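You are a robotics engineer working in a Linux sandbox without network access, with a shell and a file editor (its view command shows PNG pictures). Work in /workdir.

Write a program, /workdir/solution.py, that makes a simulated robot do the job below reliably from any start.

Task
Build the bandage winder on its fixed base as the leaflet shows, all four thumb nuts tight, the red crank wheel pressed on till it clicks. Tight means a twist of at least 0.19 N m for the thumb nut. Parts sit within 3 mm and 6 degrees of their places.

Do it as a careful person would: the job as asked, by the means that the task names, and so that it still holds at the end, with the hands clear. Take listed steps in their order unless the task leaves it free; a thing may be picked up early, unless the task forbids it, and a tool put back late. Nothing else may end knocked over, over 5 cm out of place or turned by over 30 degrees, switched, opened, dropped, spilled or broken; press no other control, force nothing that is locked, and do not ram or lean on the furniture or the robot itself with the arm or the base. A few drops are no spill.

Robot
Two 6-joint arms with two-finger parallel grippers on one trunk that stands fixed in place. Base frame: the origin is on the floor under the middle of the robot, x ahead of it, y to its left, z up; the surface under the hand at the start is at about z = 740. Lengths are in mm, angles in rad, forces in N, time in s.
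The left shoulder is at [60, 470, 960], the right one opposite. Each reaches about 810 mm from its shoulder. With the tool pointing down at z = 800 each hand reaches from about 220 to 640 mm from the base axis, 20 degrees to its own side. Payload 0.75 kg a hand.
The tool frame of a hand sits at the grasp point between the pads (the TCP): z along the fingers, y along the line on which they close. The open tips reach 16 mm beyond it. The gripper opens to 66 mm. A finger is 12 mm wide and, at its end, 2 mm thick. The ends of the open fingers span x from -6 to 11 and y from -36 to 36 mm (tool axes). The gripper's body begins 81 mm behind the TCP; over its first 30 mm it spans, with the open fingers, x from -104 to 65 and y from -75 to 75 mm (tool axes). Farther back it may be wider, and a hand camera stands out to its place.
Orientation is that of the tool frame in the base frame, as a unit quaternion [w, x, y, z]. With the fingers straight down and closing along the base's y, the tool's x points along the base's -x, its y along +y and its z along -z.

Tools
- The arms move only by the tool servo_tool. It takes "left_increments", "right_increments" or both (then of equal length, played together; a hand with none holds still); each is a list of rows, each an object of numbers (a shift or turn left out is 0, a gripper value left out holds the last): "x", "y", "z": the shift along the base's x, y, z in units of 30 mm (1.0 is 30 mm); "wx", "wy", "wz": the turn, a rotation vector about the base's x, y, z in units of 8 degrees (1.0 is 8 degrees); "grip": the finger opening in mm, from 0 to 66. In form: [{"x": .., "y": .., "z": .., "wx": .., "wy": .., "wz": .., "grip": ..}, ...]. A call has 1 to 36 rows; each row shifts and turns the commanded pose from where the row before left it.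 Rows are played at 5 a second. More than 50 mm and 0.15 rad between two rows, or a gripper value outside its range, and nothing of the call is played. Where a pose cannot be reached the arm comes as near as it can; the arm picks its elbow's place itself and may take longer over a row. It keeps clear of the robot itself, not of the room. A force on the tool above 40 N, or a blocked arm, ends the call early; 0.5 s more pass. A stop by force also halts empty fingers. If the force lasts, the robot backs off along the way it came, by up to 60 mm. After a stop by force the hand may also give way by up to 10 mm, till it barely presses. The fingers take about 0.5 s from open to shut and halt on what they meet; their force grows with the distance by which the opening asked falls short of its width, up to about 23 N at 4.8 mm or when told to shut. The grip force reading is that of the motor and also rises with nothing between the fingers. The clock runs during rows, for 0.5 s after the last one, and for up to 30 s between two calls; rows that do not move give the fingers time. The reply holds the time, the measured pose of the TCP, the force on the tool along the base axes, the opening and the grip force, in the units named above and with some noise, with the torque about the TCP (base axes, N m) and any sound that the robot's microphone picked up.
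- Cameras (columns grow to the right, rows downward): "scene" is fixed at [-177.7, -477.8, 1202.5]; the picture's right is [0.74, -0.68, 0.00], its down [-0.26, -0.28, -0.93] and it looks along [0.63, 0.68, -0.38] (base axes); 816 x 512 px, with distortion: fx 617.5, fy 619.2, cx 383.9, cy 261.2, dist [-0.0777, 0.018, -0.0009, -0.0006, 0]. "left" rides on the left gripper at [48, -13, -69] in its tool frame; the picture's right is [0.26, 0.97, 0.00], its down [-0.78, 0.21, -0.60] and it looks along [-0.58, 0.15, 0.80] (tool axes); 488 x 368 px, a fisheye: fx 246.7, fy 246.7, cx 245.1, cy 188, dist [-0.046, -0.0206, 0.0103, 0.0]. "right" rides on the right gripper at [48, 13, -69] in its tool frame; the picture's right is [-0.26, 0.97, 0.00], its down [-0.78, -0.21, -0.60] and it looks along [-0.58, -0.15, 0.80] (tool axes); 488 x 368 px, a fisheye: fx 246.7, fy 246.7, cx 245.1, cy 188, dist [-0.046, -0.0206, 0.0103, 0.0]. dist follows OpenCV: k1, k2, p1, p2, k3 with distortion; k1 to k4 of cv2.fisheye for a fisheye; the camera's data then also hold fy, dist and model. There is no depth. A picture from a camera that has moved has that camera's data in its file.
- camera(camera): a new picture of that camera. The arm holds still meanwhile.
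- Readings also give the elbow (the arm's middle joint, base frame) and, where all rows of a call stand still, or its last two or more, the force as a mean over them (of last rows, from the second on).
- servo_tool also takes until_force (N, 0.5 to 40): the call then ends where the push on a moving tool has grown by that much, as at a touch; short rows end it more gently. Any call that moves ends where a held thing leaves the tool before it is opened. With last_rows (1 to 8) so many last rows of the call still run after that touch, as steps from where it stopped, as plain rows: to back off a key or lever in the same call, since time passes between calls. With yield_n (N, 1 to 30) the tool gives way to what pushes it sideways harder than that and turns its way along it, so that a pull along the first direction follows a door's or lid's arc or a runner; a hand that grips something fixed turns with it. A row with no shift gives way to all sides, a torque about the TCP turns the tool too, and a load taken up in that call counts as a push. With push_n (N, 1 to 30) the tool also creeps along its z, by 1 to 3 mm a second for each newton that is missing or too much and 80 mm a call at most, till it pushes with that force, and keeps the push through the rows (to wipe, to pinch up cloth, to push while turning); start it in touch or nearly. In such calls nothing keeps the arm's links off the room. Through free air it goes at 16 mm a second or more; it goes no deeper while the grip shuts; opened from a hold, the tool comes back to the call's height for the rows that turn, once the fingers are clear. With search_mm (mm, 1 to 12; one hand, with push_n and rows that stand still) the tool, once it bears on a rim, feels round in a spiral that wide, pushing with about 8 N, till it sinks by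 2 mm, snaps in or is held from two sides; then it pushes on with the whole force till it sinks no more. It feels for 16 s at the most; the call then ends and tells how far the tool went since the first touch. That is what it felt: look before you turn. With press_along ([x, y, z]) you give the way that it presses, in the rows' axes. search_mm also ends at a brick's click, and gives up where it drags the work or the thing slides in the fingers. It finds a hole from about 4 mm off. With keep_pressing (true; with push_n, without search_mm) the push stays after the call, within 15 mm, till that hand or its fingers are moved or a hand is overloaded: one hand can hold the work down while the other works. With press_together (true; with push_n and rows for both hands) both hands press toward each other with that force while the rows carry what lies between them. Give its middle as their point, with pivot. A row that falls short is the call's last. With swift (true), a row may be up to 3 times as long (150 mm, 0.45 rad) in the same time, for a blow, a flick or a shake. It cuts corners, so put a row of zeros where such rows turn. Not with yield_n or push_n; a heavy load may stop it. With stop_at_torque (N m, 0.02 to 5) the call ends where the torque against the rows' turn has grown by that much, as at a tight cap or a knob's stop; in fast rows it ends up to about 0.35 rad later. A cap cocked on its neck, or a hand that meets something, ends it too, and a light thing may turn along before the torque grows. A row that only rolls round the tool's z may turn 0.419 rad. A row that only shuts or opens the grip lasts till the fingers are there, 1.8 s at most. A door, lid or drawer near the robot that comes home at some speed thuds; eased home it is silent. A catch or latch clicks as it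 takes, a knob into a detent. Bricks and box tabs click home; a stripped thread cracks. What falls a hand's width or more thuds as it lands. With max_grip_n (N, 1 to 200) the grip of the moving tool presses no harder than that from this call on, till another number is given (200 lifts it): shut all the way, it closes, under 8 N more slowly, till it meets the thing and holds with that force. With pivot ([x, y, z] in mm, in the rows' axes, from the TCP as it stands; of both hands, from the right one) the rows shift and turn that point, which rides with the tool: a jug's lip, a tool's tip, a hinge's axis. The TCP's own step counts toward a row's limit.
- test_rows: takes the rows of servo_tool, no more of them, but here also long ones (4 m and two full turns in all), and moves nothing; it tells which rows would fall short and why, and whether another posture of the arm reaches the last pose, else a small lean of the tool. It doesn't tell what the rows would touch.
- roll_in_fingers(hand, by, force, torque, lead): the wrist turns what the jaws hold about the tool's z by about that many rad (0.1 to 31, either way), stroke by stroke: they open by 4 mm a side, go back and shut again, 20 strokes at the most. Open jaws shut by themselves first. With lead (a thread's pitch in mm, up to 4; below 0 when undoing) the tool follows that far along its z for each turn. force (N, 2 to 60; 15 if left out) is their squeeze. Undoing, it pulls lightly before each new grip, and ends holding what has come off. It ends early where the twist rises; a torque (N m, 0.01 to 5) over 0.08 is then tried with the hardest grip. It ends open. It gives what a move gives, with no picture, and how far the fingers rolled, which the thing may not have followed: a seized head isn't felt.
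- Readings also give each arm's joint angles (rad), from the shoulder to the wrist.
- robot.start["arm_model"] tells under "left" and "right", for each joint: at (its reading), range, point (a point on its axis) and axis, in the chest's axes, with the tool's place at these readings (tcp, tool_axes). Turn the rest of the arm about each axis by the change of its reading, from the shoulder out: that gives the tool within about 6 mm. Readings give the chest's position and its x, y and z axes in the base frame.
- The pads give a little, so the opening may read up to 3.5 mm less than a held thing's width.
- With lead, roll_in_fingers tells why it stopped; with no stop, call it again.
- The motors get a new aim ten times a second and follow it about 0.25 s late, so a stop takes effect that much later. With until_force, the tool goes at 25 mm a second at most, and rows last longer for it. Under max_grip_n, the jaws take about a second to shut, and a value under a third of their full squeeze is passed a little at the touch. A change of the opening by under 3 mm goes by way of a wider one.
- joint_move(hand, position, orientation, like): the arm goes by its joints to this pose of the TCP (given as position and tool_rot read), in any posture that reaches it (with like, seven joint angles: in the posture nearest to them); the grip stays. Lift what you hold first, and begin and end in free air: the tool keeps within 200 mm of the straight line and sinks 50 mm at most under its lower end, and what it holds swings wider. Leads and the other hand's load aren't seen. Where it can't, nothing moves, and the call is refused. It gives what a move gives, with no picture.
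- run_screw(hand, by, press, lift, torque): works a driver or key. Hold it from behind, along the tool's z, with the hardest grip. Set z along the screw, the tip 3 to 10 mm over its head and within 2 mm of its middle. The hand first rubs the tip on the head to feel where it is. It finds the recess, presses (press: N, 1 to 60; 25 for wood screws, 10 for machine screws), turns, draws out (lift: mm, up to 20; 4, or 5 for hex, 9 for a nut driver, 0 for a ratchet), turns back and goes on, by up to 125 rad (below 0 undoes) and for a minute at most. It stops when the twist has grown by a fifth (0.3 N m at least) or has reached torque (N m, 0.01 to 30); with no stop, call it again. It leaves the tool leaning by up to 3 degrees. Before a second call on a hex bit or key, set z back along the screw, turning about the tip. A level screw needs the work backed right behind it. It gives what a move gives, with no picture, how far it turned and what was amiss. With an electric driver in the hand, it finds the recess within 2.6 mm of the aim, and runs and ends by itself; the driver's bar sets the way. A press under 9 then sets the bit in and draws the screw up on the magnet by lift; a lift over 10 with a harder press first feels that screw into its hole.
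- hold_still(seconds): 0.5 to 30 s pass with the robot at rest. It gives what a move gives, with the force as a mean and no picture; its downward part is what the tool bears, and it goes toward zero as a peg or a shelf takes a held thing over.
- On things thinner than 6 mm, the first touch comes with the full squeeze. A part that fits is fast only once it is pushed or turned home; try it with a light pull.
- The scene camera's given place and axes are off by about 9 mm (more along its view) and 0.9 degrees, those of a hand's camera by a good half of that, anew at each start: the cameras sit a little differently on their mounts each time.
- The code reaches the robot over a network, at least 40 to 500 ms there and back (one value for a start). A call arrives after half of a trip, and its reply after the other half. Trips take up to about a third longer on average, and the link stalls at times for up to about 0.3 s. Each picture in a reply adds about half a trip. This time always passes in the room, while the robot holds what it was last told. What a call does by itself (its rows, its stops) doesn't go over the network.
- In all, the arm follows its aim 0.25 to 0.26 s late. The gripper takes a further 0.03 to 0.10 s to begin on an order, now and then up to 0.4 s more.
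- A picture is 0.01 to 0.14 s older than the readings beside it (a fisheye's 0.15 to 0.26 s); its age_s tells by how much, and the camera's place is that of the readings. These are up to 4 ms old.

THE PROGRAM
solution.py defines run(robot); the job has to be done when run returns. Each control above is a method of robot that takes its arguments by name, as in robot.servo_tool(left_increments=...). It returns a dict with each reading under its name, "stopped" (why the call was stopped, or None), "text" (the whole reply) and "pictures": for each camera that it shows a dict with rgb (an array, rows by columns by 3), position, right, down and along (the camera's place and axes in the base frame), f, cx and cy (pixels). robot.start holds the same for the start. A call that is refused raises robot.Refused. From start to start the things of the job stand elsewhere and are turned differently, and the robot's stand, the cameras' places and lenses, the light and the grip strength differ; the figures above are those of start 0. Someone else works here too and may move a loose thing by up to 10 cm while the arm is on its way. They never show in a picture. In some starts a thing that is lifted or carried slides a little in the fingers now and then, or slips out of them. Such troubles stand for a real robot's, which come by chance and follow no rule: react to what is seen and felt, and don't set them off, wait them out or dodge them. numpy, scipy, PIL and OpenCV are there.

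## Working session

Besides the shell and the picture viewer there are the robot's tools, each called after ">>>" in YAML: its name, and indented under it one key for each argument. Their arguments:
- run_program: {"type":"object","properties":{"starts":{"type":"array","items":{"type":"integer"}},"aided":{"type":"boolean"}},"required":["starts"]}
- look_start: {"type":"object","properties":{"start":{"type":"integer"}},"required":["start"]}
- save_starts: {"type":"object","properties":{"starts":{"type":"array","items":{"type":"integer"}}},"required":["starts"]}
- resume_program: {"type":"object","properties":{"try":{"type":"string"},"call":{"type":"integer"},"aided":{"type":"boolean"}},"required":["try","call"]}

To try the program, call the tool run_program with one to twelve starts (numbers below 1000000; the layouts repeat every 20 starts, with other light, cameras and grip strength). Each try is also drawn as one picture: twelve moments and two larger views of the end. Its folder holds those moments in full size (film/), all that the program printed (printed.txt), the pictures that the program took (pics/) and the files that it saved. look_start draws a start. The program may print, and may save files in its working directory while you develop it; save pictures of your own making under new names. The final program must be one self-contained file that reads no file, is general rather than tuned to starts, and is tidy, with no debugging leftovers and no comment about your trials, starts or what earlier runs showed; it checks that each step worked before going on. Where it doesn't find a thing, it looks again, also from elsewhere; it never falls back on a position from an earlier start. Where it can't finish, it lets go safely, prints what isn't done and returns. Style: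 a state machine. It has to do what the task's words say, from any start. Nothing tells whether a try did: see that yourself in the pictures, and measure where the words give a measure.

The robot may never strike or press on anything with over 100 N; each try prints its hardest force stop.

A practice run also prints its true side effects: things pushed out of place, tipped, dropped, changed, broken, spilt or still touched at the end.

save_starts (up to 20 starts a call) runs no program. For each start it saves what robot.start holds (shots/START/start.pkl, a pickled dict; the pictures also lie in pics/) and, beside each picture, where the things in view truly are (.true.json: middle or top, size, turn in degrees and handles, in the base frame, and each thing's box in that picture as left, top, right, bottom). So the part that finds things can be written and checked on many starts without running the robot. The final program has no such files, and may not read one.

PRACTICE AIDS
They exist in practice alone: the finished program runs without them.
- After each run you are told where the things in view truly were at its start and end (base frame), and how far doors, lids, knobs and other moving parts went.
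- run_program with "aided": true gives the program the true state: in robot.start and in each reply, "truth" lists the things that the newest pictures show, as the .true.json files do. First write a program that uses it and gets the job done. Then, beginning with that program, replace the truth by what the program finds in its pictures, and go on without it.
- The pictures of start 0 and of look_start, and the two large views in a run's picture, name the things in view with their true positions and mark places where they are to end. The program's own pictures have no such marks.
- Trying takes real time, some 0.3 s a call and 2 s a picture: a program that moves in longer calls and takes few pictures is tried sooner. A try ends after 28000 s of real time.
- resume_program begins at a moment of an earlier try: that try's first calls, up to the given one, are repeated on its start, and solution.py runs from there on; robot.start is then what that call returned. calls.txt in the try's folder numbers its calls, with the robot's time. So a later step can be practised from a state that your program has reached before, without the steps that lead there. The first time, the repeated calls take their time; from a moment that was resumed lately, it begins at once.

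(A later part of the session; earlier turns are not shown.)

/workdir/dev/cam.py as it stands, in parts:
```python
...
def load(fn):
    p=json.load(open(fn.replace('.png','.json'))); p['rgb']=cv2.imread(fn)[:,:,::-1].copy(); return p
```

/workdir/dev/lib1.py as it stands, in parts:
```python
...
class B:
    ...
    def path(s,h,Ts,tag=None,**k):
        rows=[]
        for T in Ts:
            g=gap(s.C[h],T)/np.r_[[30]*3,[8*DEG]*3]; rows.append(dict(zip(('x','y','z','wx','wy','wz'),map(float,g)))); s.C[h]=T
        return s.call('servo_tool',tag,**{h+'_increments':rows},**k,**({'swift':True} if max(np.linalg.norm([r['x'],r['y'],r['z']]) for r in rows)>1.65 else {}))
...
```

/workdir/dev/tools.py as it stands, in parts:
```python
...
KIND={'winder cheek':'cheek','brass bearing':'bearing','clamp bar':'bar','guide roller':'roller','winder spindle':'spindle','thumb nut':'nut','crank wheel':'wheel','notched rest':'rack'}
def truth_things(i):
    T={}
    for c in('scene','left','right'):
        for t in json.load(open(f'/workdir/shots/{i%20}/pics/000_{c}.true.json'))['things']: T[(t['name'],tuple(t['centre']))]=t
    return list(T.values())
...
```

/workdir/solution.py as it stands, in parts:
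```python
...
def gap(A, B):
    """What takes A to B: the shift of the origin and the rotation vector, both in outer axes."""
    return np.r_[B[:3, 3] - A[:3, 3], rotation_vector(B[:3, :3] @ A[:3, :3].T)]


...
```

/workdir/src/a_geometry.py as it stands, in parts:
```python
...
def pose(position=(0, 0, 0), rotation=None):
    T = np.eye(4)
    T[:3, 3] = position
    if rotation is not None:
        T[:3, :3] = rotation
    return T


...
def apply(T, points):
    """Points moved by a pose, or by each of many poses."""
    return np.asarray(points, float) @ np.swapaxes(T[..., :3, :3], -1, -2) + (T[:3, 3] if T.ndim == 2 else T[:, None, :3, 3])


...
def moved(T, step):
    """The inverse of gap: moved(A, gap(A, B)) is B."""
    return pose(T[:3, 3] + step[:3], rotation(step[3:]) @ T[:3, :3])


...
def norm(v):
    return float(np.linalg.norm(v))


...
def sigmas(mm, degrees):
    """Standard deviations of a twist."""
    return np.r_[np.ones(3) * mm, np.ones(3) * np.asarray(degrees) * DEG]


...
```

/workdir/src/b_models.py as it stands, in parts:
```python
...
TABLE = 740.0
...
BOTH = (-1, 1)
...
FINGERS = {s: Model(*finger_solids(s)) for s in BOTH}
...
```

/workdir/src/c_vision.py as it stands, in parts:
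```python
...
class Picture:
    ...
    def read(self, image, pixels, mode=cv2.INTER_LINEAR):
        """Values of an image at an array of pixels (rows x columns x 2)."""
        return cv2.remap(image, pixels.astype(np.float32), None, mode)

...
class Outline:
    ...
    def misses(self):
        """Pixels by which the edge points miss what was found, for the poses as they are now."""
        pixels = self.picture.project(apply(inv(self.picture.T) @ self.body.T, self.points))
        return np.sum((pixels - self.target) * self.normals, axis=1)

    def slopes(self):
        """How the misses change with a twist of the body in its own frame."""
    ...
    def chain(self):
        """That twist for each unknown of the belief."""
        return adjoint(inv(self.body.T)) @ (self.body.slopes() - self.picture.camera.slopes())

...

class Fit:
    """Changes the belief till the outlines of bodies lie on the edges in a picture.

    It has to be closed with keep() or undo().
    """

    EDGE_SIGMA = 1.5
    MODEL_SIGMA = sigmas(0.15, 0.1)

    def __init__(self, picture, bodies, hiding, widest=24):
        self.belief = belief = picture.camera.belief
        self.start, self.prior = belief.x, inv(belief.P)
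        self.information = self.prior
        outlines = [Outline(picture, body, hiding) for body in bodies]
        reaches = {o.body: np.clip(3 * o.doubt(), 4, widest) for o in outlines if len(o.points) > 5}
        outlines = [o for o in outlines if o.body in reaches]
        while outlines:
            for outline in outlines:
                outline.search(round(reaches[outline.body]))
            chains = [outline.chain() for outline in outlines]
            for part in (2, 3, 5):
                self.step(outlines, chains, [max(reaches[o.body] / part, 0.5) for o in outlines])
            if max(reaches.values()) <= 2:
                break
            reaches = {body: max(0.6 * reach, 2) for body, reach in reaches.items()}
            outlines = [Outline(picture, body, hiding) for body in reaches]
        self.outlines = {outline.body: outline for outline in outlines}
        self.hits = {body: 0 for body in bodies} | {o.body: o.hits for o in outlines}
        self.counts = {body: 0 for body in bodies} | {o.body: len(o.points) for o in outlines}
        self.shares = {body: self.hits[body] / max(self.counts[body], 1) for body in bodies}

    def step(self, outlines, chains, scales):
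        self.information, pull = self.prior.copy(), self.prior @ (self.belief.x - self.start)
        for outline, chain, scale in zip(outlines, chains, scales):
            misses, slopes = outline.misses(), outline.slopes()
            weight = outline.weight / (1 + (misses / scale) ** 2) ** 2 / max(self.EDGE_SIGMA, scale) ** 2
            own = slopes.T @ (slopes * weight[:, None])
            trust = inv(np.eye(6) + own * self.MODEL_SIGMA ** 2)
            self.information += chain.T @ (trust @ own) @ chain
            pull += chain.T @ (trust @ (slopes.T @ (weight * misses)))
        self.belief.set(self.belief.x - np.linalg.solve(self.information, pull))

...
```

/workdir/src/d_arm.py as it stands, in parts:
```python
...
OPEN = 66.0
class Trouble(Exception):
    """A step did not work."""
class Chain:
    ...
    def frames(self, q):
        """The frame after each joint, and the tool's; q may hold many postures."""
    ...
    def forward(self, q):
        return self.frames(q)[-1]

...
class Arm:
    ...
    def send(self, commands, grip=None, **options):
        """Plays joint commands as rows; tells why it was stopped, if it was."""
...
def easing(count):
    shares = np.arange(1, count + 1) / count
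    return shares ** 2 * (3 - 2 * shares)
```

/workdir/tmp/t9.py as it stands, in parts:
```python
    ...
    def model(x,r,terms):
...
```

```bash
cd /workdir; cat src/d_arm.py src/e_world.py
```

```text
# ---------------------------------------------------------------------------------------------
# The arms
# ---------------------------------------------------------------------------------------------
JOINTS = [0, 1, 3, 4, 5, 6]     # the readings' third angle belongs to no joint
OPEN = 66.0


class Trouble(Exception):
    """A step did not work."""


class Chain:
    """The kinematics of an arm about its shoulder, from robot.start["arm_model"].

    Both arms count their angles as the left one does; the joints that are mirrored have even ranges.
    """

    def __init__(self, start, side):
        model = start["arm_model"][side]
        at, self.limits = np.array(model["at"])[JOINTS], np.array(model["range"])[JOINTS]
        _, shoulder, elbow, _, wrist, _ = np.array(model["point"])[JOINTS]
        self.shoulder = shift(*shoulder + start["chest position"])
        self.upper, self.fore, self.hand = norm(elbow - shoulder), norm(wrist - elbow), norm(model["tcp"] - wrist)
        out, _, up = apply(spin("z", -at[0] * model["axis"][0][2]), elbow - shoulder)
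        self.lean = np.arctan2(out, up) - at[1]

    def frames(self, q):
        """The frame after each joint, and the tool's; q may hold many postures."""
        waist = spin("z", -q[..., 0])
        upper = waist @ spin("y", q[..., 1] + self.lean)
        fore = upper @ shift(z=self.upper) @ spin("y", q[..., 2] - self.lean - np.pi / 2)
        rolled = fore @ shift(x=self.fore) @ spin("x", -q[..., 3])
        bent = rolled @ spin("y", q[..., 4])
        tool = bent @ shift(x=self.hand) @ spin("x", -q[..., 5]) @ turn("y", 90)
        return waist, upper, fore, rolled, bent, tool

    def forward(self, q):
        return self.frames(q)[-1]

    def screws(self, q):
        """The tool's twist about the shoulder for each joint."""
        return np.array([sign * adjoint(T)[:, axis] for T, sign, axis
                         in zip(self.frames(q), (-1, 1, 1, -1, 1, -1), (5, 4, 4, 3, 4, 5))]).T

    def inverse(self, T, least_bend=0.0):
        """Joint angles for one or many poses; a wrist out of reach is drawn in."""
        x, y, z = np.moveaxis(T[..., :3, 3] - self.hand * T[..., :3, 2], -1, 0)
        cosine = (x * x + y * y + z * z - self.upper ** 2 - self.fore ** 2) / (2 * self.upper * self.fore)
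        bend = np.arccos(np.clip(cosine, -1, np.cos(least_bend)))
        lean = np.arctan2(np.hypot(x, y), z) - np.arctan2(self.fore * np.sin(bend), self.upper + self.fore * np.cos(bend))
        waist = -np.arctan2(y, x)
        R = spin("y", np.pi / 2 - lean - bend) @ spin("z", waist) @ T @ turn("y", -90)
        return np.stack([waist, lean - self.lean, bend + self.lean, -np.arctan2(R[..., 1, 0], -R[..., 2, 0]),
                         np.arccos(np.clip(R[..., 0, 0], -1, 1)), -np.arctan2(R[..., 0, 1], R[..., 0, 2])], axis=-1)


class Links(Frame):
    """The end of a chain whose joints each read wrong by an unknown angle."""

    def __init__(self, base, chain, sigma):
        super().__init__(base.belief)
        self.put(base, np.eye(4), sigma)
        self.chain, self.q = chain, np.zeros(6)

    @property
    def local(self):
        return self.chain.forward(self.q + self.offset)

    def own_slopes(self):
        return adjoint(self.parent.T) @ self.chain.screws(self.q + self.offset)


class Arm:
    """An arm that is steered by true poses of its hand.

    Friction lets each joint trail its command by up to BAND, so commands lead by that much.
    """

    BAND = np.array([3.0, 19.0, 7.0, 3.0, 3.0, 3.0]) / 1000
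    SAG = np.array([0.0, 10.0, 10.0, 0.0, 0.0, 0.0]) / 1000 / 500
    LEAST_BEND = 0.4

    def __init__(self, robot, belief, side):
        self.robot, self.belief, self.side = robot, belief, side
        self.chain = Chain(robot.start, side)
        self.base = Frame(belief).put(None, self.chain.shoulder, sigmas(7, 0.6))
        self.links = Links(self.base, self.chain, np.array([0.02, 0.03, 0.04, 0.04, 0.04, 0.08]))
        self.flange = Frame(belief).put(self.links, np.eye(4), sigmas(2.5, 0.7))
        self.hand = Frame(belief).put(self.flange, np.eye(4), sigmas(0.7, 0.15))
        self.camera = Frame(belief)
        self.body = Frame(belief, GRIPPER[side]).put(self.hand, np.eye(4))
        self.fingers = [Frame(belief, FINGERS[s]) for s in BOTH]
        self.load, self.reply, self.last_view = None, robot.start, None
        self.read(robot.start)
        self.command, self.direction = self.q, np.zeros(6)
        self.mount_camera(robot.start["pictures"][side])

    def read(self, reply):
        w, x, y, z = reply[self.side + "_tool_rot"]
        self.reading = pose(reply[self.side + "_position"], Rotation.from_quat([x, y, z, w]).as_matrix())
        self.links.q = self.chain.inverse(inv(self.chain.shoulder) @ self.reading)
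        self.width, self.reply = reply[self.side + "_gripper_width"], reply
        self.force, self.torque = np.array(reply[self.side + "_wrist_force"]), np.array(reply[self.side + "_ft_torque"])
        for finger, s in zip(self.fingers, BOTH):
            finger.put(self.hand, shift(y=s * self.width / 2))

    def mount_camera(self, data):
        """Finds how the camera sits on the hand from the fingers in its picture."""
        axes = Rotation.from_matrix(np.array([data["right"], data["down"], data["along"]]).T).as_matrix()
        self.camera.put(self.hand, inv(self.reading) @ pose(data["position"], axes), sigmas(5, 0.4))
        picture = Picture(data, self.camera)
        picture.valid[250:] = False
        Fit(picture, self.fingers, self.fingers)
        self.camera.put(self.hand, self.camera.local)

    def snap(self):
        """A picture.  The calibration's local error is forgotten as the posture changes."""
        if self.last_view is not None:
            self.belief.forget(self.hand.slots, 0.98 * np.exp(-norm(self.q - self.last_view) ** 2 / 0.25))
        self.last_view = self.q
        return Picture(self.robot.camera(camera=self.side)["pictures"][self.side], self.camera)

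    @property
    def q(self):
        return self.links.q

    @property
    def T(self):
        return self.hand.T

    def poses(self, q):
        return self.base.T @ self.chain.forward(q + self.links.offset) @ self.flange.local @ self.hand.local

    def joints(self, T):
        least_bend = self.LEAST_BEND - 0.1 + max(self.links.offset[2], 0)
        T = inv(self.base.T) @ T @ inv(self.flange.local @ self.hand.local)
        return self.chain.inverse(T, least_bend) - self.links.offset

    def strain(self, T):
        """How awkward poses are: 0 is easy, and infinite is out of reach."""
        q = self.joints(T)
        bend = q[..., 2] - self.chain.lean + min(self.links.offset[2], 0)
        room = np.minimum(q - self.chain.limits[:, 0], self.chain.limits[:, 1] - q).min(axis=-1)
        possible = (bend > self.LEAST_BEND) & (room > 0.1) & (q[..., 4] > 0.25) & (np.abs(q[..., 3]) < 1.7)
        strain = 2 * ramp(bend, 0.8, self.LEAST_BEND) ** 2 + ramp(q[..., 4], 0.6, 0.25) ** 2 + ramp(room, 0.3, 0.1)
        return np.where(possible, strain, np.inf)

    def slopes(self, point):
        """How a point that rides with the hand, and the hand's turn, change with each joint."""
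        return adjoint(inv(shift(*point))) @ self.links.own_slopes()

    def send(self, commands, grip=None, **options):
        """Plays joint commands as rows; tells why it was stopped, if it was."""
        poses = self.chain.forward(np.vstack([self.command, commands]))
        rows = []
        for a, b in zip(poses, poses[1:]):
            step = gap(a, b)
            parts = int(max(norm(step[:3]) / 49, norm(step[3:]) / 0.148)) + 1
            rows += [dict(zip(("x", "y", "z", "wx", "wy", "wz"), (step / parts / sigmas(30, 8)).tolist())) for _ in range(parts)]
        if grip is not None:
            rows[0]["grip"] = float(np.clip(grip, 0, OPEN))
        self.command = np.array(commands[-1])
        for first in range(0, len(rows), 36):
            self.read(self.robot.servo_tool(**{self.side + "_increments": rows[first:first + 36]}, **options))
            if self.reply["stopped"]:
                self.command = self.q
                return self.reply["stopped"]
        return None

    def lead(self, path):
        """The commands that take the joints along a path."""
        commands, last = [], self.q
        lag = np.clip(self.command - self.q, -self.BAND, self.BAND)
        for q in path:
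            moving = np.abs(q - last) > 0.0006
            self.direction = np.where(moving, np.sign(q - last), self.direction)
            lag, last = np.where(moving, self.direction * self.BAND, lag), np.where(moving, q, last)
            commands.append(last + lag)
        return commands

    def follow(self, path, rest=2, grip=None):
        """Moves through free air along joint angles."""
        before, commands = self.q, self.lead(path)
        stopped = self.send(commands + commands[-1:] * rest, grip)
        if stopped:
            raise Trouble(f"the {self.side} arm was stopped: {stopped}")
        driven = np.abs(np.vstack([path]) - before).max(axis=0) > 0.0006
        went = driven & ((np.abs(self.q - before) > 0.002) | (np.abs(np.vstack([path]) - before).max(axis=0) > 0.03))
        lag = np.clip(self.command - self.q, -self.BAND, self.BAND)
        self.command = self.q + np.where(went, self.direction * self.BAND, lag)

    def line(self, T, step=20.0):
        """Joint angles along the straight way to a pose, easing in and out."""
        way = gap(self.T, T)
        count = int(1.5 * max(norm(way[:3]) / step, norm(way[3:]) / (0.005 * step))) + 1
        return self.joints(np.array([moved(self.T, way * share) for share in easing(count)]))

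    def arc(self, start, end, step=40.0):
        """Joint angles that run evenly from one posture to another, easing in and out."""
        poses = self.chain.forward(np.linspace(start, end, 6))
        steps = np.array([gap(a, b) for a, b in zip(poses, poses[1:])])
        count = 7.5 * max(np.linalg.norm(steps[:, :3], axis=1).max() / step, np.linalg.norm(steps[:, 3:], axis=1).max() / 0.14)
        return start + easing(int(count) + 1)[:, None] * (end - start)

    def settle(self, T, tolerance, point=(0, 0, 0), tries=5):
        """Corrects the hand's pose by the readings; point (tool axes) is what has to be exact."""
        for _ in range(tries):
            miss = gap(self.T @ shift(*point), T @ shift(*point)) / tolerance
            if np.abs(miss).max() < 1:
                return True
            slopes = self.slopes(apply(self.T, point)) / tolerance[:, None]
            step = np.linalg.solve(slopes, miss)
            reversal = np.abs(np.sign(step) * self.BAND - (self.command - self.q))
            step = np.linalg.solve(slopes.T @ slopes + np.diag((reversal / 0.0004) ** 2), slopes.T @ miss) \
                if abs(miss[2]) < 1 else step
            self.follow([self.q + step], rest=1)
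        return False

    def grip(self, opening, **options):
        self.send([self.command] * 2, opening, **options)


def easing(count):
    shares = np.arange(1, count + 1) / count
    return shares ** 2 * (3 - 2 * shares)


# ---------------------------------------------------------------------------------------------
# The things on the table: finding them and keeping track of them
# ---------------------------------------------------------------------------------------------
KIT = dict(plate=1, rack=1, cheek=2, roller=3, bearing=2, spindle=1, bar=2, nut=4, wheel=1)
# How a thing is found: its material, the heights at which that shows, the height of its origin,
# the turns at which its footprint is tried, and further turns that only a closer look tells apart.
Sign = namedtuple("Sign", "kind material heights level yaws turns")
SIGNS = (Sign("plate", "brown", (17,), PLATE_HEIGHT, range(0, 90, 6), (0, 90, 180, 270)),
         Sign("roller", "cream", (22,), RACK_AXIS["roller"], range(0, 180, 5), (0,)),
         Sign("rack", "wood", (3, 13), 0, range(0, 180, 5), (0,)),
         Sign("cheek", "blue", (12, 32, 52), 0, range(0, 180, 5), (0, 180)),
         Sign("bar", "wood", (2, 10), 0, range(0, 180, 5), (0,)),
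         Sign("wheel", "red", (3, 16), 0, (0,), range(0, 360, 20)),
         Sign("bearing", "brass", (2, 7, 15), 0, (0,), range(0, 180, 30)),
         Sign("nut", "black", (3, 13), 0, (0,), (0,)))
LEAST_SHARE = dict(plate=0.55, rack=0.35, cheek=0.5, roller=0.45, bearing=0.45, spindle=0.3, bar=0.6, nut=0.6, wheel=0.45)
CELL = 2.0
AREA_X, AREA_Y = np.arange(180, 860, CELL), np.arange(-560, 660, CELL)


def cells(points):
    """Row and column of points in a map of the table."""
    return (np.clip(np.rint((points[..., 1] - AREA_Y[0]) / CELL), 0, len(AREA_Y) - 1).astype(int),
            np.clip(np.rint((points[..., 0] - AREA_X[0]) / CELL), 0, len(AREA_X) - 1).astype(int))


def fill(image, points, value):
    """Fills the convex hull of points (column, row)."""
    cv2.fillConvexPoly(image, cv2.convexHull(np.rint(points * 8).astype(np.int32)), value, shift=3)


@functools.cache
def stencil(sign, yaw):
    """A filter that answers 1 to the footprint of a thing with nothing of its colour around it."""
    model = MODELS[sign.kind]
    half = int(model.radius / CELL) + 8
    inner = np.zeros((2 * half + 1,) * 2, np.uint8)
    for solid in model.solids:
        if solid.material == MATERIAL[sign.material]:
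            fill(inner, apply(turn("z", yaw), solid.points)[:, :2] / CELL + half, 1)
    ring = cv2.dilate(inner, disc(6)) - cv2.dilate(inner, disc(2))
    return (inner / inner.sum() - ring / ring.sum()).astype(np.float32)


class Part(Frame):
    """state is "unseen", "loose", "held" or "mounted"."""

    def __init__(self, belief, kind):
        super().__init__(belief, MODELS[kind])
        self.kind, self.state = kind, "unseen"

    def lay(self, T, sigma):
        self.put(None, T, sigma, shift(*T[:3, 3]))
        self.state = "loose"


class Plan:
    """A picture laid flat on the table, to search for footprints in."""

    REACH = 340

    def __init__(self, picture):
        self.picture, self.levels = picture, {}
        x, y = picture.T[:2, 3]
        self.xs, self.ys = AREA_X[np.abs(AREA_X - x) < self.REACH], AREA_Y[np.abs(AREA_Y - y) < self.REACH]

    def read(self, image, height):
        if height not in self.levels:
            x, y = np.meshgrid(self.xs, self.ys)
            points = np.c_[x.ravel(), y.ravel(), np.full(x.size, TABLE + height)]
            self.levels[height] = self.picture.pixels(points).reshape(*x.shape, 2)
        return self.picture.read(image.astype(np.float32), self.levels[height])

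    def candidates(self, sign, free):
        """The likeliest poses of a thing among the free pixels, best first."""
        likeness = ramp(self.picture.like(sign.material), 0.3, 0.7) * free
        shown = np.min([self.read(likeness, height) for height in sign.heights], axis=0)
        area, found = np.sum(stencil(sign, 0) > 0), []
        _, labels = cv2.connectedComponents(cv2.dilate((shown > 0.5).astype(np.uint8), disc(4)))
        for label, (rows, columns) in enumerate(find_objects(labels), 1):
            patch = shown[rows, columns] * (labels[rows, columns] == label)
            for _ in range(3):
                if patch.sum() < 0.3 * area:
                    break
                scores = np.array([cv2.filter2D(patch, -1, stencil(sign, yaw), borderType=cv2.BORDER_CONSTANT)
                                   for yaw in sign.yaws])
                turned, row, column = best = np.unravel_index(scores.argmax(), scores.shape)
                if scores[best] < 0.3:
                    break
                T = flat(self.xs[columns][column], self.ys[rows][row], TABLE + sign.level, sign.yaws[turned])
                found.append((scores[best], T))
                taken = np.zeros(patch.shape, np.uint8)
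                fill(taken, (apply(T, MODELS[sign.kind].points)[:, :2] - (self.xs[columns][0], self.ys[rows][0])) / CELL, 1)
                patch = patch * (cv2.dilate(taken, disc(3)) == 0)
        return [T for _, T in sorted(found, key=lambda item: -item[0])]


class World:
    def __init__(self, robot):
        self.belief = Belief()
        self.arms = self.left, self.right = [Arm(robot, self.belief, side) for side in ("left", "right")]
        self.parts = [Part(self.belief, kind) for kind, count in KIT.items() for _ in range(count)]
        self.plate, self.rack = self.parts[:2]
        self.trial = Frame(self.belief)

    def of(self, kind, state):
        return [part for part in self.parts if part.kind == kind and part.state == state]

    def known(self):
        return [part for part in self.parts if part.state != "unseen"]

    def hiding(self, arm):
        other = self.left if arm is self.right else self.right
        return self.known() + arm.fingers + other.fingers + [other.body]

    def look(self, arm, search=True):
        """Takes a picture, and learns from it where the hand and the things are."""
        picture = arm.snap()
        if self.plate.state != "unseen" and Outline(picture, self.plate, arm.fingers).doubt() > 7:
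            self.anchor(arm, picture)
        fit = self.track(arm, picture)
        if search:
            self.search(arm, picture)
        return fit

    def anchor(self, arm, picture):
        """Brings a hand that is badly known to terms with the plate."""
        free = picture.valid & ~picture.cover(arm.fingers, 2)
        for T in Plan(picture).candidates(SIGNS[0], free)[:1]:
            quarter = 90 * round((heading(self.plate.T) - heading(T)) / 90)
            self.trial.model = self.plate.model
            self.trial.put(picture.camera, inv(picture.T) @ T @ turn("z", quarter), sigmas(8, 4))
            fit = Fit(picture, [self.trial], arm.fingers, 16)
            if fit.shares[self.trial] < 0.4:
                return fit.undo()
            self.trial.put(picture.camera, self.trial.local)
            self.belief.equate(self.trial, self.plate, sigmas(2, 1))

    def track(self, arm, picture):
        """Fits all known things; those that are plainly not where they were become unseen."""
        bodies, hiding = self.known(), self.hiding(arm)
        fit = Fit(picture, bodies, hiding)
        poor = [body for body in fit.outlines if fit.shares[body] < 0.3]
        if poor:
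            fit.undo()
            for body in poor:
                if body.state == "loose" and body is not self.plate and self.gone(picture, body, hiding):
                    body.state = "unseen"
            fit = Fit(picture, [body for body in bodies if body not in poor], self.hiding(arm))
        fit.keep()
        return fit

    @staticmethod
    def colour(picture, body, hiding):
        """The share of a body that is in view, and how much that looks as it should."""
        pixels = picture.pixels(apply(body.T, body.model.skin[::1 + len(body.model.skin) // 150]))
        _, owner, material, _ = picture.render([body] + [other for other in hiding if other is not body], pixels)
        shown = (owner == 0) & picture.inside(pixels)
        if not shown.any():
            return 0.0, 0.0
        column, row = np.rint(pixels[shown]).astype(int).T
        return shown.sum() / max(np.sum(picture.render([body], pixels)[1] == 0), 1), picture.likeness[material[shown], row, column].mean()

    def gone(self, picture, body, hiding):
        return self.colour(picture, body, hiding)[0] > 0.6 and norm(body.T[:3, 3] - picture.T[:3, 3]) < 380

    def search(self, arm, picture):
        """Looks for the things that are unseen."""
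        plan = Plan(picture)
        for sign in SIGNS:
            wanted = len(self.of(sign.kind, "unseen"))
            if wanted and (sign.kind == "plate" or self.plate.state != "unseen"):
                free = picture.valid & ~picture.cover(self.hiding(arm), 1)
                for T in plan.candidates(sign, free)[:wanted + 2]:
                    self.identify(arm, picture, sign.kind, [T @ turn("z", yaw) for yaw in sign.turns],
                                  on_table(4, 4 if len(sign.yaws) > 1 else 12))
        if self.rack.state == "loose":
            notches = [self.rack.T @ shift(x, 0, RACK_AXIS["spindle"]) for x in RACK_NOTCHES]
            self.identify(arm, picture, "spindle", [T @ turn("z", yaw) for T in notches for yaw in (0, 180)], on_table(2.5, 1.5))

    def identify(self, arm, picture, kind, poses, sigma):
        """Takes the pose that fits best, if it fits well, as that of an unseen thing."""
        for part in self.of(kind, "unseen")[:1]:
            hiding, results = self.hiding(arm), []
            for T in poses:
                part.lay(T, sigma)
                if not self.overlaps(part):
                    results.append((self.colour(picture, part, hiding), T))
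            poses = [T for (shown, _), T in sorted(results, key=lambda result: -result[0][1]) if shown > 0.6]
            results = []
            for T in poses[:2 if kind == "wheel" else 8]:
                part.lay(T, sigma)
                fit = Fit(picture, [part], hiding, 10)
                results.append((fit.shares[part], *self.colour(picture, part, hiding), part.T))
                fit.undo()
            share, shown, colour, T = max(results, key=lambda result: result[0], default=(0, 0, 0, None))
            if results: note("identify", kind, [round(b[0], 2) for b in results], T[:2, 3].round(), round(shown, 2), round(colour, 2))
            if share > LEAST_SHARE[kind] and shown > 0.7 and colour > 0.5:
                part.lay(T, on_table(25, 12))
                self.trial.put(picture.camera, inv(picture.T) @ T)
                self.belief.equate(part, self.trial, sigmas((2, 2, 30), (20, 20, 2)))
                Fit(picture, [part], hiding, 6).keep()
            else:
                part.state = "unseen"

    def overlaps(self, part):
        """Whether the middle of a thing lies within the bounds of another."""
        middle = apply(part.T, part.model.middle)
        for other in self.known():
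            if other is not part and not (other is self.rack and part.kind in RACK_AXIS) and part is not self.rack:
                point = apply(inv(other.T), middle)
                if np.all((point > other.model.points.min(axis=0) - 4) & (point < other.model.points.max(axis=0) + 4)):
                    return True
        return False
```

```bash
cd /workdir; cat dev/harness.py dev/tools.py dev/x1.py dev/mk.sh; cat tmp/u4.py tmp/u9.py; ls runs tmp
```

```text
# ======================= development harness =======================
import pickle as _pk, io as _io, time as _time, os as _os, traceback as _tb
np.set_printoptions(precision=2, suppress=True, linewidth=200)
_notes = open('notes.txt', 'w') if globals().get('_LIVE', True) else None
class Logged:
    count = 0
    def __init__(s, robot):
        s.r = robot; s.start = robot.start; s.Refused = robot.Refused; s.f = open('log.pkl', 'wb'); _pk.dump(('start', {}, robot.start), s.f)
    def __getattr__(s, name):
        def call(**k):
            o = getattr(s.r, name)(**k); Logged.count += 1; _pk.dump((name, k, o), s.f); s.f.flush(); return o
        return call
def note(*a):
    t = ' '.join(str(round(float(x), 2)) if isinstance(x, (float, np.floating)) else str(x) for x in a)
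    if _notes: _notes.write(f'[{Logged.count}] {t}\n'); _notes.flush()
    elif globals().get('VERBOSE'): print(t)
def _models(): return {**{('M', k): v for k, v in MODELS.items()}, **{('F', k): v for k, v in FINGERS.items()}, **{('G', k): v for k, v in GRIPPER.items()}}
def dump_state(obj, fn):
    ids = {id(v): k for k, v in _models().items()}
    class P(_pk.Pickler):
        def persistent_id(s, o):
            if isinstance(o, Logged): return ('robot', 0)
            if isinstance(o, Model): return ids.get(id(o))
            if isinstance(o, type) and globals().get(o.__name__) is o and o.__module__ == Arm.__module__: return ('class', o.__name__)
        def reducer_override(s, o):
            if isinstance(o, dict) or isinstance(o, type) or type(o).__module__ != Arm.__module__ or not hasattr(o, '__dict__') or callable(o): return NotImplemented
            d = dict(o.__dict__)
            if 'reply' in d: d['reply'] = {k: v for k, v in d['reply'].items() if k != 'pictures'}
            return (object.__new__, (type(o),), d)
    with open(fn, 'wb') as f: P(f).dump(obj)
def load_state(fn, robot=None):
    class U(_pk.Unpickler):
        def persistent_load(s, k): return robot if k[0] == 'robot' else globals()[k[1]] if k[0] == 'class' else _models()[k]
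    return U(open(fn, 'rb')).load()
import glob,json,pickle,sys,os,time
for f in sorted(glob.glob('/workdir/src/*.py')): exec(compile(open(f).read(),f,'exec'))
_LIVE=False; exec(compile(open("/workdir/dev/harness.py").read(),"harness","exec"))
np.set_printoptions(precision=2,suppress=True,linewidth=170)
def runlog(run):
    f=open(glob.glob(f'/workdir/runs/{run}/log.pkl')[0],'rb'); out=[]
    while True:
        try: out.append(pickle.load(f))
        except Exception: break
    return out
def show(p,outlines=(),sc=2,crop=None,pts=(),gamma=.7):
    im=(np.clip(p.rgb/1.7,0,1)**gamma*255).astype(np.uint8)[:,:,::-1]
    x0,y0,x1,y1=crop or (0,0,im.shape[1],im.shape[0])
    im=cv2.warpAffine(np.ascontiguousarray(im),np.array([[sc,0,-x0*sc],[0,sc,-y0*sc]],float),(int((x1-x0)*sc),int((y1-y0)*sc)),flags=cv2.INTER_CUBIC)
    for o in outlines:
        px=p.project(apply(inv(p.T)@o.body.T,o.points)); m=o.misses()
        for q,w,e in zip(px,o.weight,m):
            c=(0,255,0) if w>.3 and abs(e)<1.2 else (0,0,255) if w>.3 else (255,0,255)
            cv2.circle(im,tuple(int(v) for v in np.rint((q-(x0,y0))*sc*16)),12,c,-1,cv2.LINE_AA,4)
    for q in pts: cv2.drawMarker(im,tuple(int(v) for v in np.rint((np.array(q)-(x0,y0))*sc)),(0,255,255),cv2.MARKER_CROSS,8)
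    return im
def sheet(ims,cols,fn='/workdir/tmp/a.png',labels=None):
    h=max(i.shape[0] for i in ims); w=max(i.shape[1] for i in ims)
    ims=[cv2.copyMakeBorder(i,0,h-i.shape[0],0,w-i.shape[1],0) for i in ims]
    for k,i in enumerate(ims): cv2.putText(i,str(labels[k] if labels else k),(3,16),0,0.5,(0,255,255),1)
    while len(ims)%cols: ims.append(np.zeros_like(ims[0]))
    cv2.imwrite(fn,np.vstack([np.hstack(ims[j:j+cols]) for j in range(0,len(ims),cols)]))
KIND={'winder cheek':'cheek','brass bearing':'bearing','clamp bar':'bar','guide roller':'roller','winder spindle':'spindle','thumb nut':'nut','crank wheel':'wheel','notched rest':'rack'}
def truth_things(i):
    T={}
    for c in('scene','left','right'):
        for t in json.load(open(f'/workdir/shots/{i%20}/pics/000_{c}.true.json'))['things']: T[(t['name'],tuple(t['centre']))]=t
    return list(T.values())
def truth_pose(t):
    k=KIND.get(t['name'])
    if not k: return None
    x,y,z=t['centre']
    return k,(flat(x,y,z,t['yaw'])@shift(y=10*(k=='spindle')) if k in('roller','spindle') else flat(x,y,z-t['size'][2]/2,t['yaw']+(0 if k=='wheel' else 90)))
BASES={i:(490,120) for i in range(20)}; BASES.update({0:(440,170),3:(440,70),4:(490,70),10:(440,70),16:(440,70),18:(440,70),19:(440,70)})
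def start_of(i): return pickle.load(open(f'/workdir/shots/{i}/start.pkl','rb'))
def gd(A,B): g=gap(A,B); g[3:]/=DEG; return g
def view(x,y,z,yaw=0,tilt=0): return flat(x,y,z,yaw)@turn('y',-tilt)@DOWN
SV=dict(left=[(380,230,980,-25,0),(320,400,960,10,0),(520,420,960,0,15),(530,200,950,-40,10),(310,130,960,-10,0)],
        right=[(380,-70,980,35,0),(300,-110,960,-10,0),(500,-110,950,30,12),(510,-300,960,0,12),(310,-310,960,-10,0)])
def run(robot):
    r=Logged(robot); b=Belief(); L,R=Arm(r,b,'left'),Arm(r,b,'right')
    def go(a,T):
        q=a.joints(T); a.follow(a.arc(a.q,q),rest=3); note(a.side,'go',(a.q-q)*1000,gap(a.T,T)[:3])
    go(R,view(250,-400,1000,0))
    for a in (L,R):
        for v in SV[a.side]:
            go(a,view(*v)); r.camera(camera=a.side)
        if a is L: go(L,view(250,420,1000))
    rng=np.random.default_rng(0)
    for i in range(3):
        T=view(rng.uniform(350,500),rng.uniform(-300,-150),900,rng.uniform(-40,40),rng.uniform(0,25)); go(R,T)
        n=Logged.count; ok=R.settle(T,sigmas((.3,.3,1.5),.25)); note('settle',ok,Logged.count-n,gap(R.T,T)/sigmas(1,1))
        T=shift(z=-60)@T; R.follow(R.line(T)); note('down',gap(R.T,T)/sigmas(1,1))
#!/bin/bash
cd /workdir && cat src/*.py dev/harness.py "$@" > solution.py && python -m py_compile solution.py
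exec(open('/workdir/dev/tools.py').read())
def replay(i,run='007',verbose=False):
    log=runlog(f'{run}_start{i}')
    class R:
        start=log[0][2]
        def camera(s,camera): return s.now
    r=R(); w=World(r); ims=[]; t0=time.time(); hist=[]
    for n,k,o in log[1:]:
        if n=='servo_tool':
            for a in w.arms: a.read(o)
        else:
            r.now=o; a=w.left if k['camera']=='left' else w.right
            f=w.look(a); p=Picture(o['pictures'][a.side],a.camera)
            hist.append(f"{len(w.known())}/{f.shares.get(w.plate,0):.2f}")
            if verbose: ims.append(show(p,[Outline(p,b,w.hiding(a)).search(2) for b in w.known()],sc=1,crop=(0,0,488,300)))
    tr=[x for x in map(truth_pose,truth_things(i)) if x]+[('plate',flat(*BASES[i],758))]
    G=flat(*BASES[i],758)@inv(w.plate.T); out=[]
    for p in w.parts:
        if p.state=='unseen': out.append('NO '+p.kind); continue
        c=[gd(T,G@p.T) for k,T in tr if k==p.kind]
        if not c: continue
        g=min(c,key=lambda g:norm(g[:3])); g[5]=0 if p.kind in('nut','wheel') else wrap(g[5],180) if p.kind in('bar','roller','bearing','rack') else g[5]
        if norm(g[:2])>2.5 or abs(g[5])>2: out.append(f'{p.kind}{g[[0,1,5]].round(1)}')
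    print(i,round(time.time()-t0),'s',' '.join(hist),gd(np.eye(4),G)[5].round(1),out)
    if verbose: sheet(ims,3)
    return w
if __name__=='__main__':
    if sys.argv[1]=='v': VERBOSE=True; replay(int(sys.argv[2]),*sys.argv[3:],verbose=True)
    else:
        for i in sys.argv[2:]: replay(int(i),sys.argv[1])
src=open('/workdir/tmp/u4.py').read().split("if __name__")[0]; exec(src)
ims=[];lab=[]
orig=World.identify
def spy(self,arm,picture,kind,poses,sigma):
    if kind==sys.argv[1] and self.of(kind,'unseen') and len(ims)<24:
        part=self.of(kind,'unseen')[0]; best=None
        for T in poses:
            part.lay(T,sigma); c=picture.pixels(apply(T,part.model.middle))[0]; f=Fit(picture,[part],self.hiding(arm),10)
            if not best or f.shares[part]>best[0]: best=(f.shares[part],show(picture,list(f.outlines.values()),sc=1.6,crop=(c[0]-100,c[1]-75,c[0]+100,c[1]+75),pts=picture.pixels(apply(T,[(0,0,0),(70,0,0),(-70,0,0)]))),self.colour(picture,part,self.hiding(arm)))
            f.undo()
        part.state='unseen'; ims.append(best[1]); lab.append(f'{i} {best[0]:.2f} {best[2][0]:.2f} {best[2][1]:.2f}')
    orig(self,arm,picture,kind,poses,sigma)
World.identify=spy
for i in map(int,sys.argv[2:]): w=replay(i); print(w.plate.T[:3,3])
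sheet(ims,5,labels=lab)
runs:
002_start1
003_start1
004_start0
005_start17
005_start7
006_start17
006_start7
007_start0
007_start1
007_start2
007_start3
007_start4
007_start5
007_start6
007_start7
007_start8
007_start9

tmp:
a.png
b.png
c1.py
c2.py
c3.py
c4.py
c5.py
fit004.pkl
kin006.pkl
lay.py
m_left_0.png
m_left_12.png
m_right_0.png
m_right_12.png
m_scene_0.png
m_scene_12.png
m_scene_18.png
m_scene_6.png
mont.py
o1.txt
o2.txt
poses004.pkl
t1.py
t2.py
t3.py
t4.py
t5.py
t6.py
t7.py
t8.py
t9.py
u1.py
u2.py
u3.py
u4.py
u5.pkl
u5.py
u6.py
u7.py
u8.py
u9.py
v1.py
v2.py
```

View /workdir/start0/pics/000_scene.png

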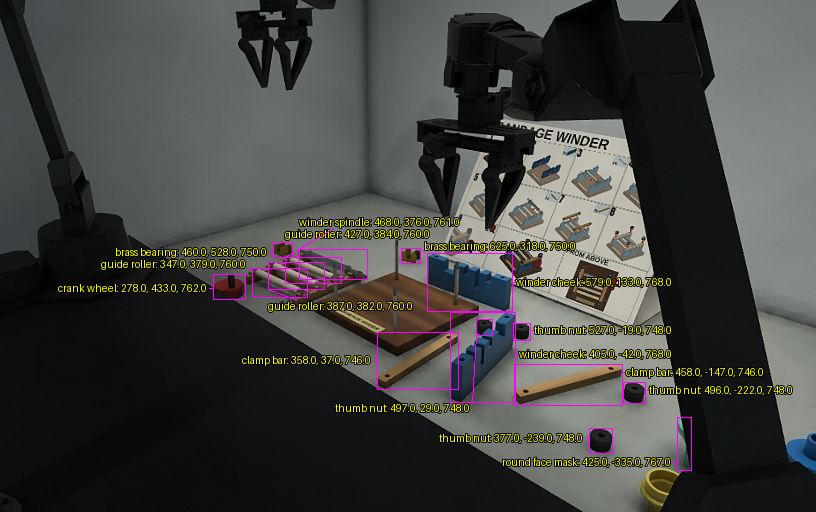

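```bash
cd /workdir; cat > tmp/w1.py <<'E'
exec(open('/workdir/dev/tools.py').read())
for i in range(20):
    th=truth_things(i)
    oth=[t for t in th if t['name'] not in KIND]
    print(i,[(t['name'][:12],[int(v) for v in t['centre']],[int(v) for v in t['size']]) for t in oth if t['centre'][1]>-480])
    print('    far',[(KIND[t['name']],int(t['centre'][0]),int(t['centre'][1])) for t in th if t['name'] in KIND and (t['centre'][0]>600 or t['centre'][1]<-290)])
E
OMP_NUM_THREADS=1 python tmp/w1.py
```

```text
0 [('round face m', [425, -335, 767], [58, 58, 54])]
    far [('bearing', 625, 318)]
1 [('solution cup', [380, -385, 758], [47, 47, 37])]
    far [('bearing', 733, 336), ('nut', 446, -293)]
2 []
    far [('bearing', 667, 287), ('cheek', 607, -314), ('spindle', 607, 338), ('nut', 631, -32)]
3 []
    far [('nut', 434, -336), ('nut', 332, -292)]
4 [('solution cup', [380, -435, 758], [47, 47, 37])]
    far [('cheek', 636, -331), ('spindle', 608, 319), ('nut', 356, -375), ('nut', 446, -337)]
5 [('solution cup', [380, -385, 758], [47, 47, 37])]
    far [('bearing', 623, 250), ('cheek', 661, -158)]
6 []
    far [('cheek', 387, -302), ('bearing', 617, 263), ('bar', 646, -51), ('spindle', 608, 413), ('nut', 519, -298)]
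7 [('solution cup', [380, -385, 758], [47, 47, 37])]
    far [('bearing', 654, 206), ('spindle', 602, 361), ('nut', 642, 146)]
8 []
    far [('bar', 687, 126), ('cheek', 604, -161), ('bar', 569, -325), ('wheel', 662, 264)]
9 []
    far [('bar', 442, -320), ('nut', 318, -300)]
10 []
    far [('bar', 568, -296), ('nut', 356, -303)]
11 []
    far []
12 []
    far [('cheek', 606, -78), ('cheek', 623, -130), ('bearing', 687, 153), ('bar', 642, -308)]
13 [('solution cup', [380, -385, 758], [47, 47, 37])]
    far [('roller', 604, 352), ('spindle', 644, 341), ('nut', 628, 80), ('nut', 464, -291)]
14 []
    far [('bar', 659, -92), ('bearing', 620, 398), ('bar', 644, -262)]
15 []
    far [('bearing', 689, 289), ('bearing', 645, 120), ('nut', 595, -297)]
16 []
    far [('cheek', 642, -126), ('bearing', 614, 150), ('bar', 485, -305)]
17 []
    far [('bar', 566, -294), ('nut', 634, 172)]
18 []
    far [('bar', 455, -339), ('nut', 283, -332)]
19 []
    far [('bearing', 611, 192), ('bar', 381, -328)]
```

```bash
cd /workdir; python - <<'E'
import cv2,numpy as np
ims=[cv2.resize(cv2.imread(f'shots/{i}/pics/000_scene.png')[100:512,200:816],None,fx=.62,fy=.62,interpolation=cv2.INTER_AREA) for i in range(20)]
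for i,m in enumerate(ims): cv2.putText(m,str(i),(3,16),0,.6,(0,255,255),2)
cv2.imwrite('tmp/a.png',np.vstack([np.hstack(ims[j:j+4]) for j in range(0,20,4)]))
E
```

```text
(no output)
```

View /workdir/tmp/a.png

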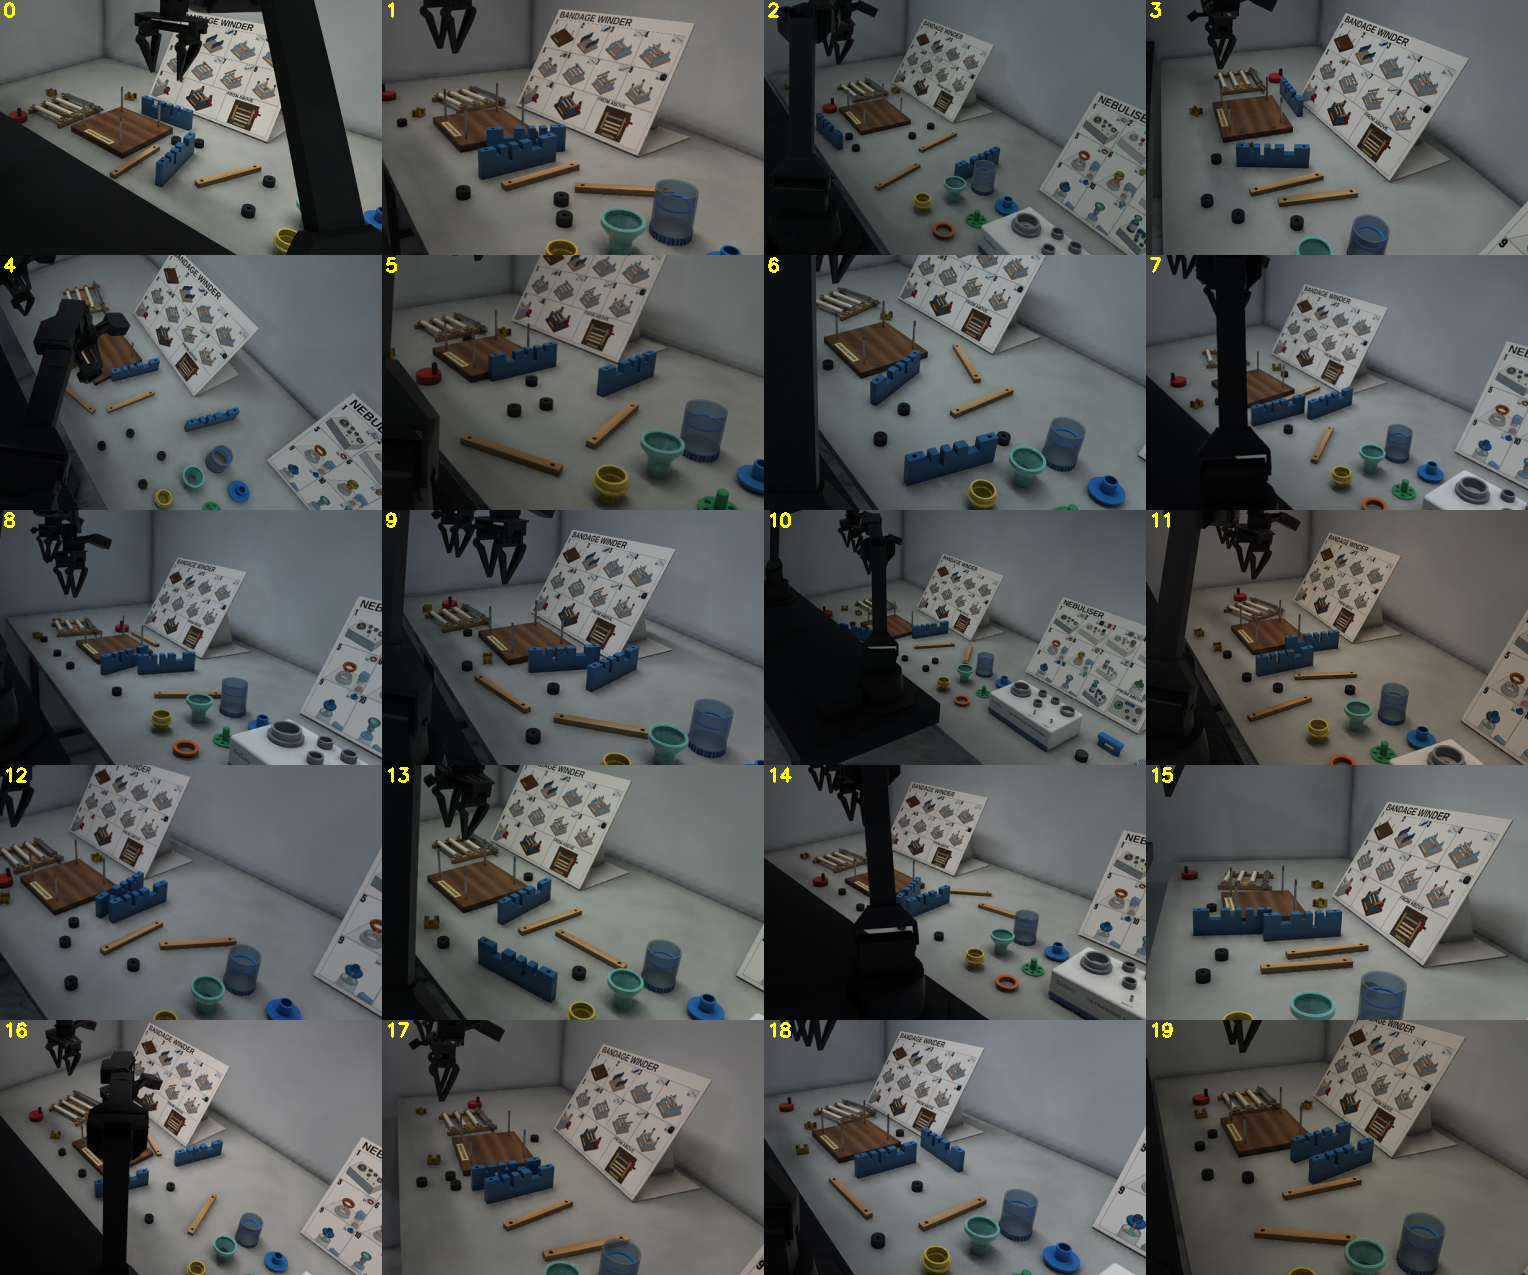

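```bash
cd /workdir; python - <<'E'
import re
s=open('src/d_arm.py').read()
s=s.replace('''    def screws(self, q):''','''    def weight(self, q):
        """How the height of the arm's weight changes with each joint."""
        _, _, elbow, wrist, _, tool = self.frames(q[..., None, :] + np.vstack([np.zeros(6), 0.001 * np.eye(6)]))
        heights = (0.5 * elbow + 1.05 * wrist + 0.45 * tool)[..., 2, 3]
        return (heights[..., 1:] - heights[..., :1]) / 0.001

    def screws(self, q):''')
s=s.replace('''    Friction lets each joint trail its command by up to BAND, so commands lead by that much.
    """

    BAND = np.array([3.0, 19.0, 7.0, 3.0, 3.0, 3.0]) / 1000
    SAG = np.array([0.0, 10.0, 10.0, 0.0, 0.0, 0.0]) / 1000 / 500
''','''    Friction lets each joint trail its command by up to BAND, so commands lead by that much.  They
    also make up for the sag of the joints under the arm's weight.
    """

    BAND = np.array([3.0, 19.0, 7.0, 3.0, 3.0, 3.0]) / 1000
    SHAKE = np.array([8.0, 22.0, -14.0, 8.0, 8.0, 8.0]) / 1000
    SAG = np.array([0.0, 16.6, 3.2, 57.0, 38.0, 0.0]) / 1000 / 500
''')
a=s.index('    def slopes(self, point):'); b=s.index('def easing')
s=s[:a]+'''    def send(self, commands, grip=None, **options):
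        """Plays joint commands as rows; tells why it was stopped, if it was."""
        joints = np.vstack([self.command, commands])
        poses = self.chain.forward(joints + self.SAG * self.chain.weight(joints))
        rows = []
        for a, b in zip(poses, poses[1:]):
            step = gap(a, b)
            parts = int(max(norm(step[:3]) / 49, norm(step[3:]) / 0.148)) + 1
            rows += [dict(zip(("x", "y", "z", "wx", "wy", "wz"), (step / parts / sigmas(30, 8)).tolist())) for _ in range(parts)]
        if grip is not None:
            rows[0]["grip"] = float(np.clip(grip, 0, OPEN))
        self.command = joints[-1]
        for first in range(0, len(rows), 36):
            self.read(self.robot.servo_tool(**{self.side + "_increments": rows[first:first + 36]}, **options))
            if self.reply["stopped"]:
                self.command = self.q
                return self.reply["stopped"]
        return None

    def lead(self, path):
        """The commands that take the joints along a path."""
        commands, last = [], self.q
        lag = np.clip(self.command - self.q, -self.BAND, self.BAND)
        for q in path:
            moving = np.abs(q - last) > 0.0006
            lag, last = np.where(moving, np.sign(q - last) * self.BAND, lag), np.where(moving, q, last)
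            commands.append(last + lag)
        return commands, lag

    def follow(self, path, rest=3, grip=None):
        """Moves through free air along joint angles."""
        before, (commands, lag) = self.q, self.lead(path)
        stopped = self.send(commands + commands[-1:] * rest, grip)
        if stopped:
            raise Trouble(f"the {self.side} arm was stopped: {stopped}")
        lag = np.where(np.abs(self.q - before) > 0.002, lag, np.clip(self.command - self.q, -self.BAND, self.BAND))
        self.command = self.command + 0.7 * (self.q + lag - self.command)

    def line(self, T, step=20.0, start=None):
        """Joint angles along the straight way to a pose, easing in and out."""
        start = self.T if start is None else start
        way = gap(start, T)
        count = int(1.5 * max(norm(way[:3]) / step, norm(way[3:]) / (0.005 * step))) + 1
        return self.joints(np.array([moved(start, way * share) for share in easing(count)]))

    def arc(self, start, end, step=40.0):
        """Joint angles that run evenly from one posture to another, easing in and out."""
        poses = self.chain.forward(np.linspace(start, end, 6))
        steps = np.array([gap(a, b) for a, b in zip(poses, poses[1:])])
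        count = 7.5 * max(np.linalg.norm(steps[:, :3], axis=1).max() / step, np.linalg.norm(steps[:, 3:], axis=1).max() / 0.14)
        return start + easing(int(count) + 1)[:, None] * (end - start)

    def points(self, opening):
        """Points all over the hand, in its own axes."""
        return np.vstack([self.body.model.skin] + [FINGERS[s].skin + (0, s * opening / 2, 0) for s in BOTH])

    def travel(self, T, grip=None):
        """Moves the hand up, over all things on the table, and down to a pose."""
        points = self.points(OPEN)[::5]
        if self.load:
            points = np.vstack([points, apply(self.load.local, self.load.model.points)])

        def raised(poses):
            poses = np.array(poses)
            poses[:, 2, 3] += np.maximum(TRAVEL_LEVEL - apply(poses, points)[..., 2].min(axis=1), 0)
            return poses

        start, end = raised([self.T, T])
        across = self.joints(raised(self.poses(self.arc(self.joints(start), self.joints(end)))))
        self.follow(np.vstack([self.line(start, 30), across, self.line(T, 25, end)]), grip=grip)

    def reach(self, T, tolerance=1.0, step=15.0):
        """Moves straight to a pose, and corrects by the readings."""
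        for _ in range(3):
            self.follow(self.line(T, step), rest=2)
            if norm(gap(self.T, T)[:3]) < tolerance:
                return

    def settle(self, T):
        """Shakes the joints down to a pose, ever more gently, which frees them of their friction."""
        swings = np.r_[np.repeat(np.linspace(1.3, 0.3, 7) * (-1) ** np.arange(7), 2), 0, 0]
        self.send(self.joints(T) + swings[:, None] * self.SHAKE)
        self.command = self.q

    def grip(self, opening, **options):
        self.send([self.command] * 2, opening, **options)


'''+s[b:]
s=s.replace("self.command, self.direction = self.q, np.zeros(6)","self.command = self.q")
s=s.replace('OPEN = 66.0\n','OPEN = 66.0\nTRAVEL_LEVEL = TABLE + 135\n')
open('src/d_arm.py','w').write(s)

s=open('src/c_vision.py').read()
a=s.index('    @property\n    def hits'); b=s.index('class Fit')
s=s[:a]+'''    @property
    def hits(self):
        return (self.weight > 0.3) & (np.abs(self.misses()) < 1.2)

    def share(self, unseen):
        """The share of the edges that were found, among those that tell most about the least sure axis.

        unseen is what an axis counts for that no edge tells about.
        """
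        if not len(self.points):
            return 0.0
        telling = self.slopes()[:, :3] ** 2
        telling /= telling.sum(axis=1)[:, None]
        return float(np.min((self.hits @ telling[:, :2] + 0.5 * unseen) / (telling[:, :2].sum(axis=0) + 0.5)))


'''+s[b:]
a=s.index('        self.hits = {body'); b=s.index('    def step(self')
s=s[:a]+'''
    def share(self, body, unseen=1.0):
        return self.outlines[body].share(unseen) if body in self.outlines else 0.0

'''+s[b:]
open('src/c_vision.py','w').write(s)
E
grep -n "shares\|hits" src/*.py; python - <<'E'
import pickle
s=pickle.load(open('/workdir/shots/0/start.pkl','rb')); print(s['arm_model']['left']['range'])
E
```

```text
src/c_vision.py:205:    def hits(self):
src/c_vision.py:217:        return float(np.min((self.hits @ telling[:, :2] + 0.5 * unseen) / (telling[:, :2].sum(axis=0) + 0.5)))
src/d_arm.py:248:    shares = np.arange(1, count + 1) / count
src/d_arm.py:249:    return shares ** 2 * (3 - 2 * shares)
src/e_world.py:136:            if fit.shares[self.trial] < 0.4:
src/e_world.py:145:        poor = [body for body in fit.outlines if fit.shares[body] < 0.3]
src/e_world.py:196:                results.append((fit.shares[part], *self.colour(picture, part, hiding), part.T))
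[[-3.05433, 3.05433], [-1.81514, 1.22173], [0.0, 0.0], [0.03491, 3.10669], [-3.05433, 3.05433], [-1.8326, 2.19911], [-3.05433, 3.05433]]
```

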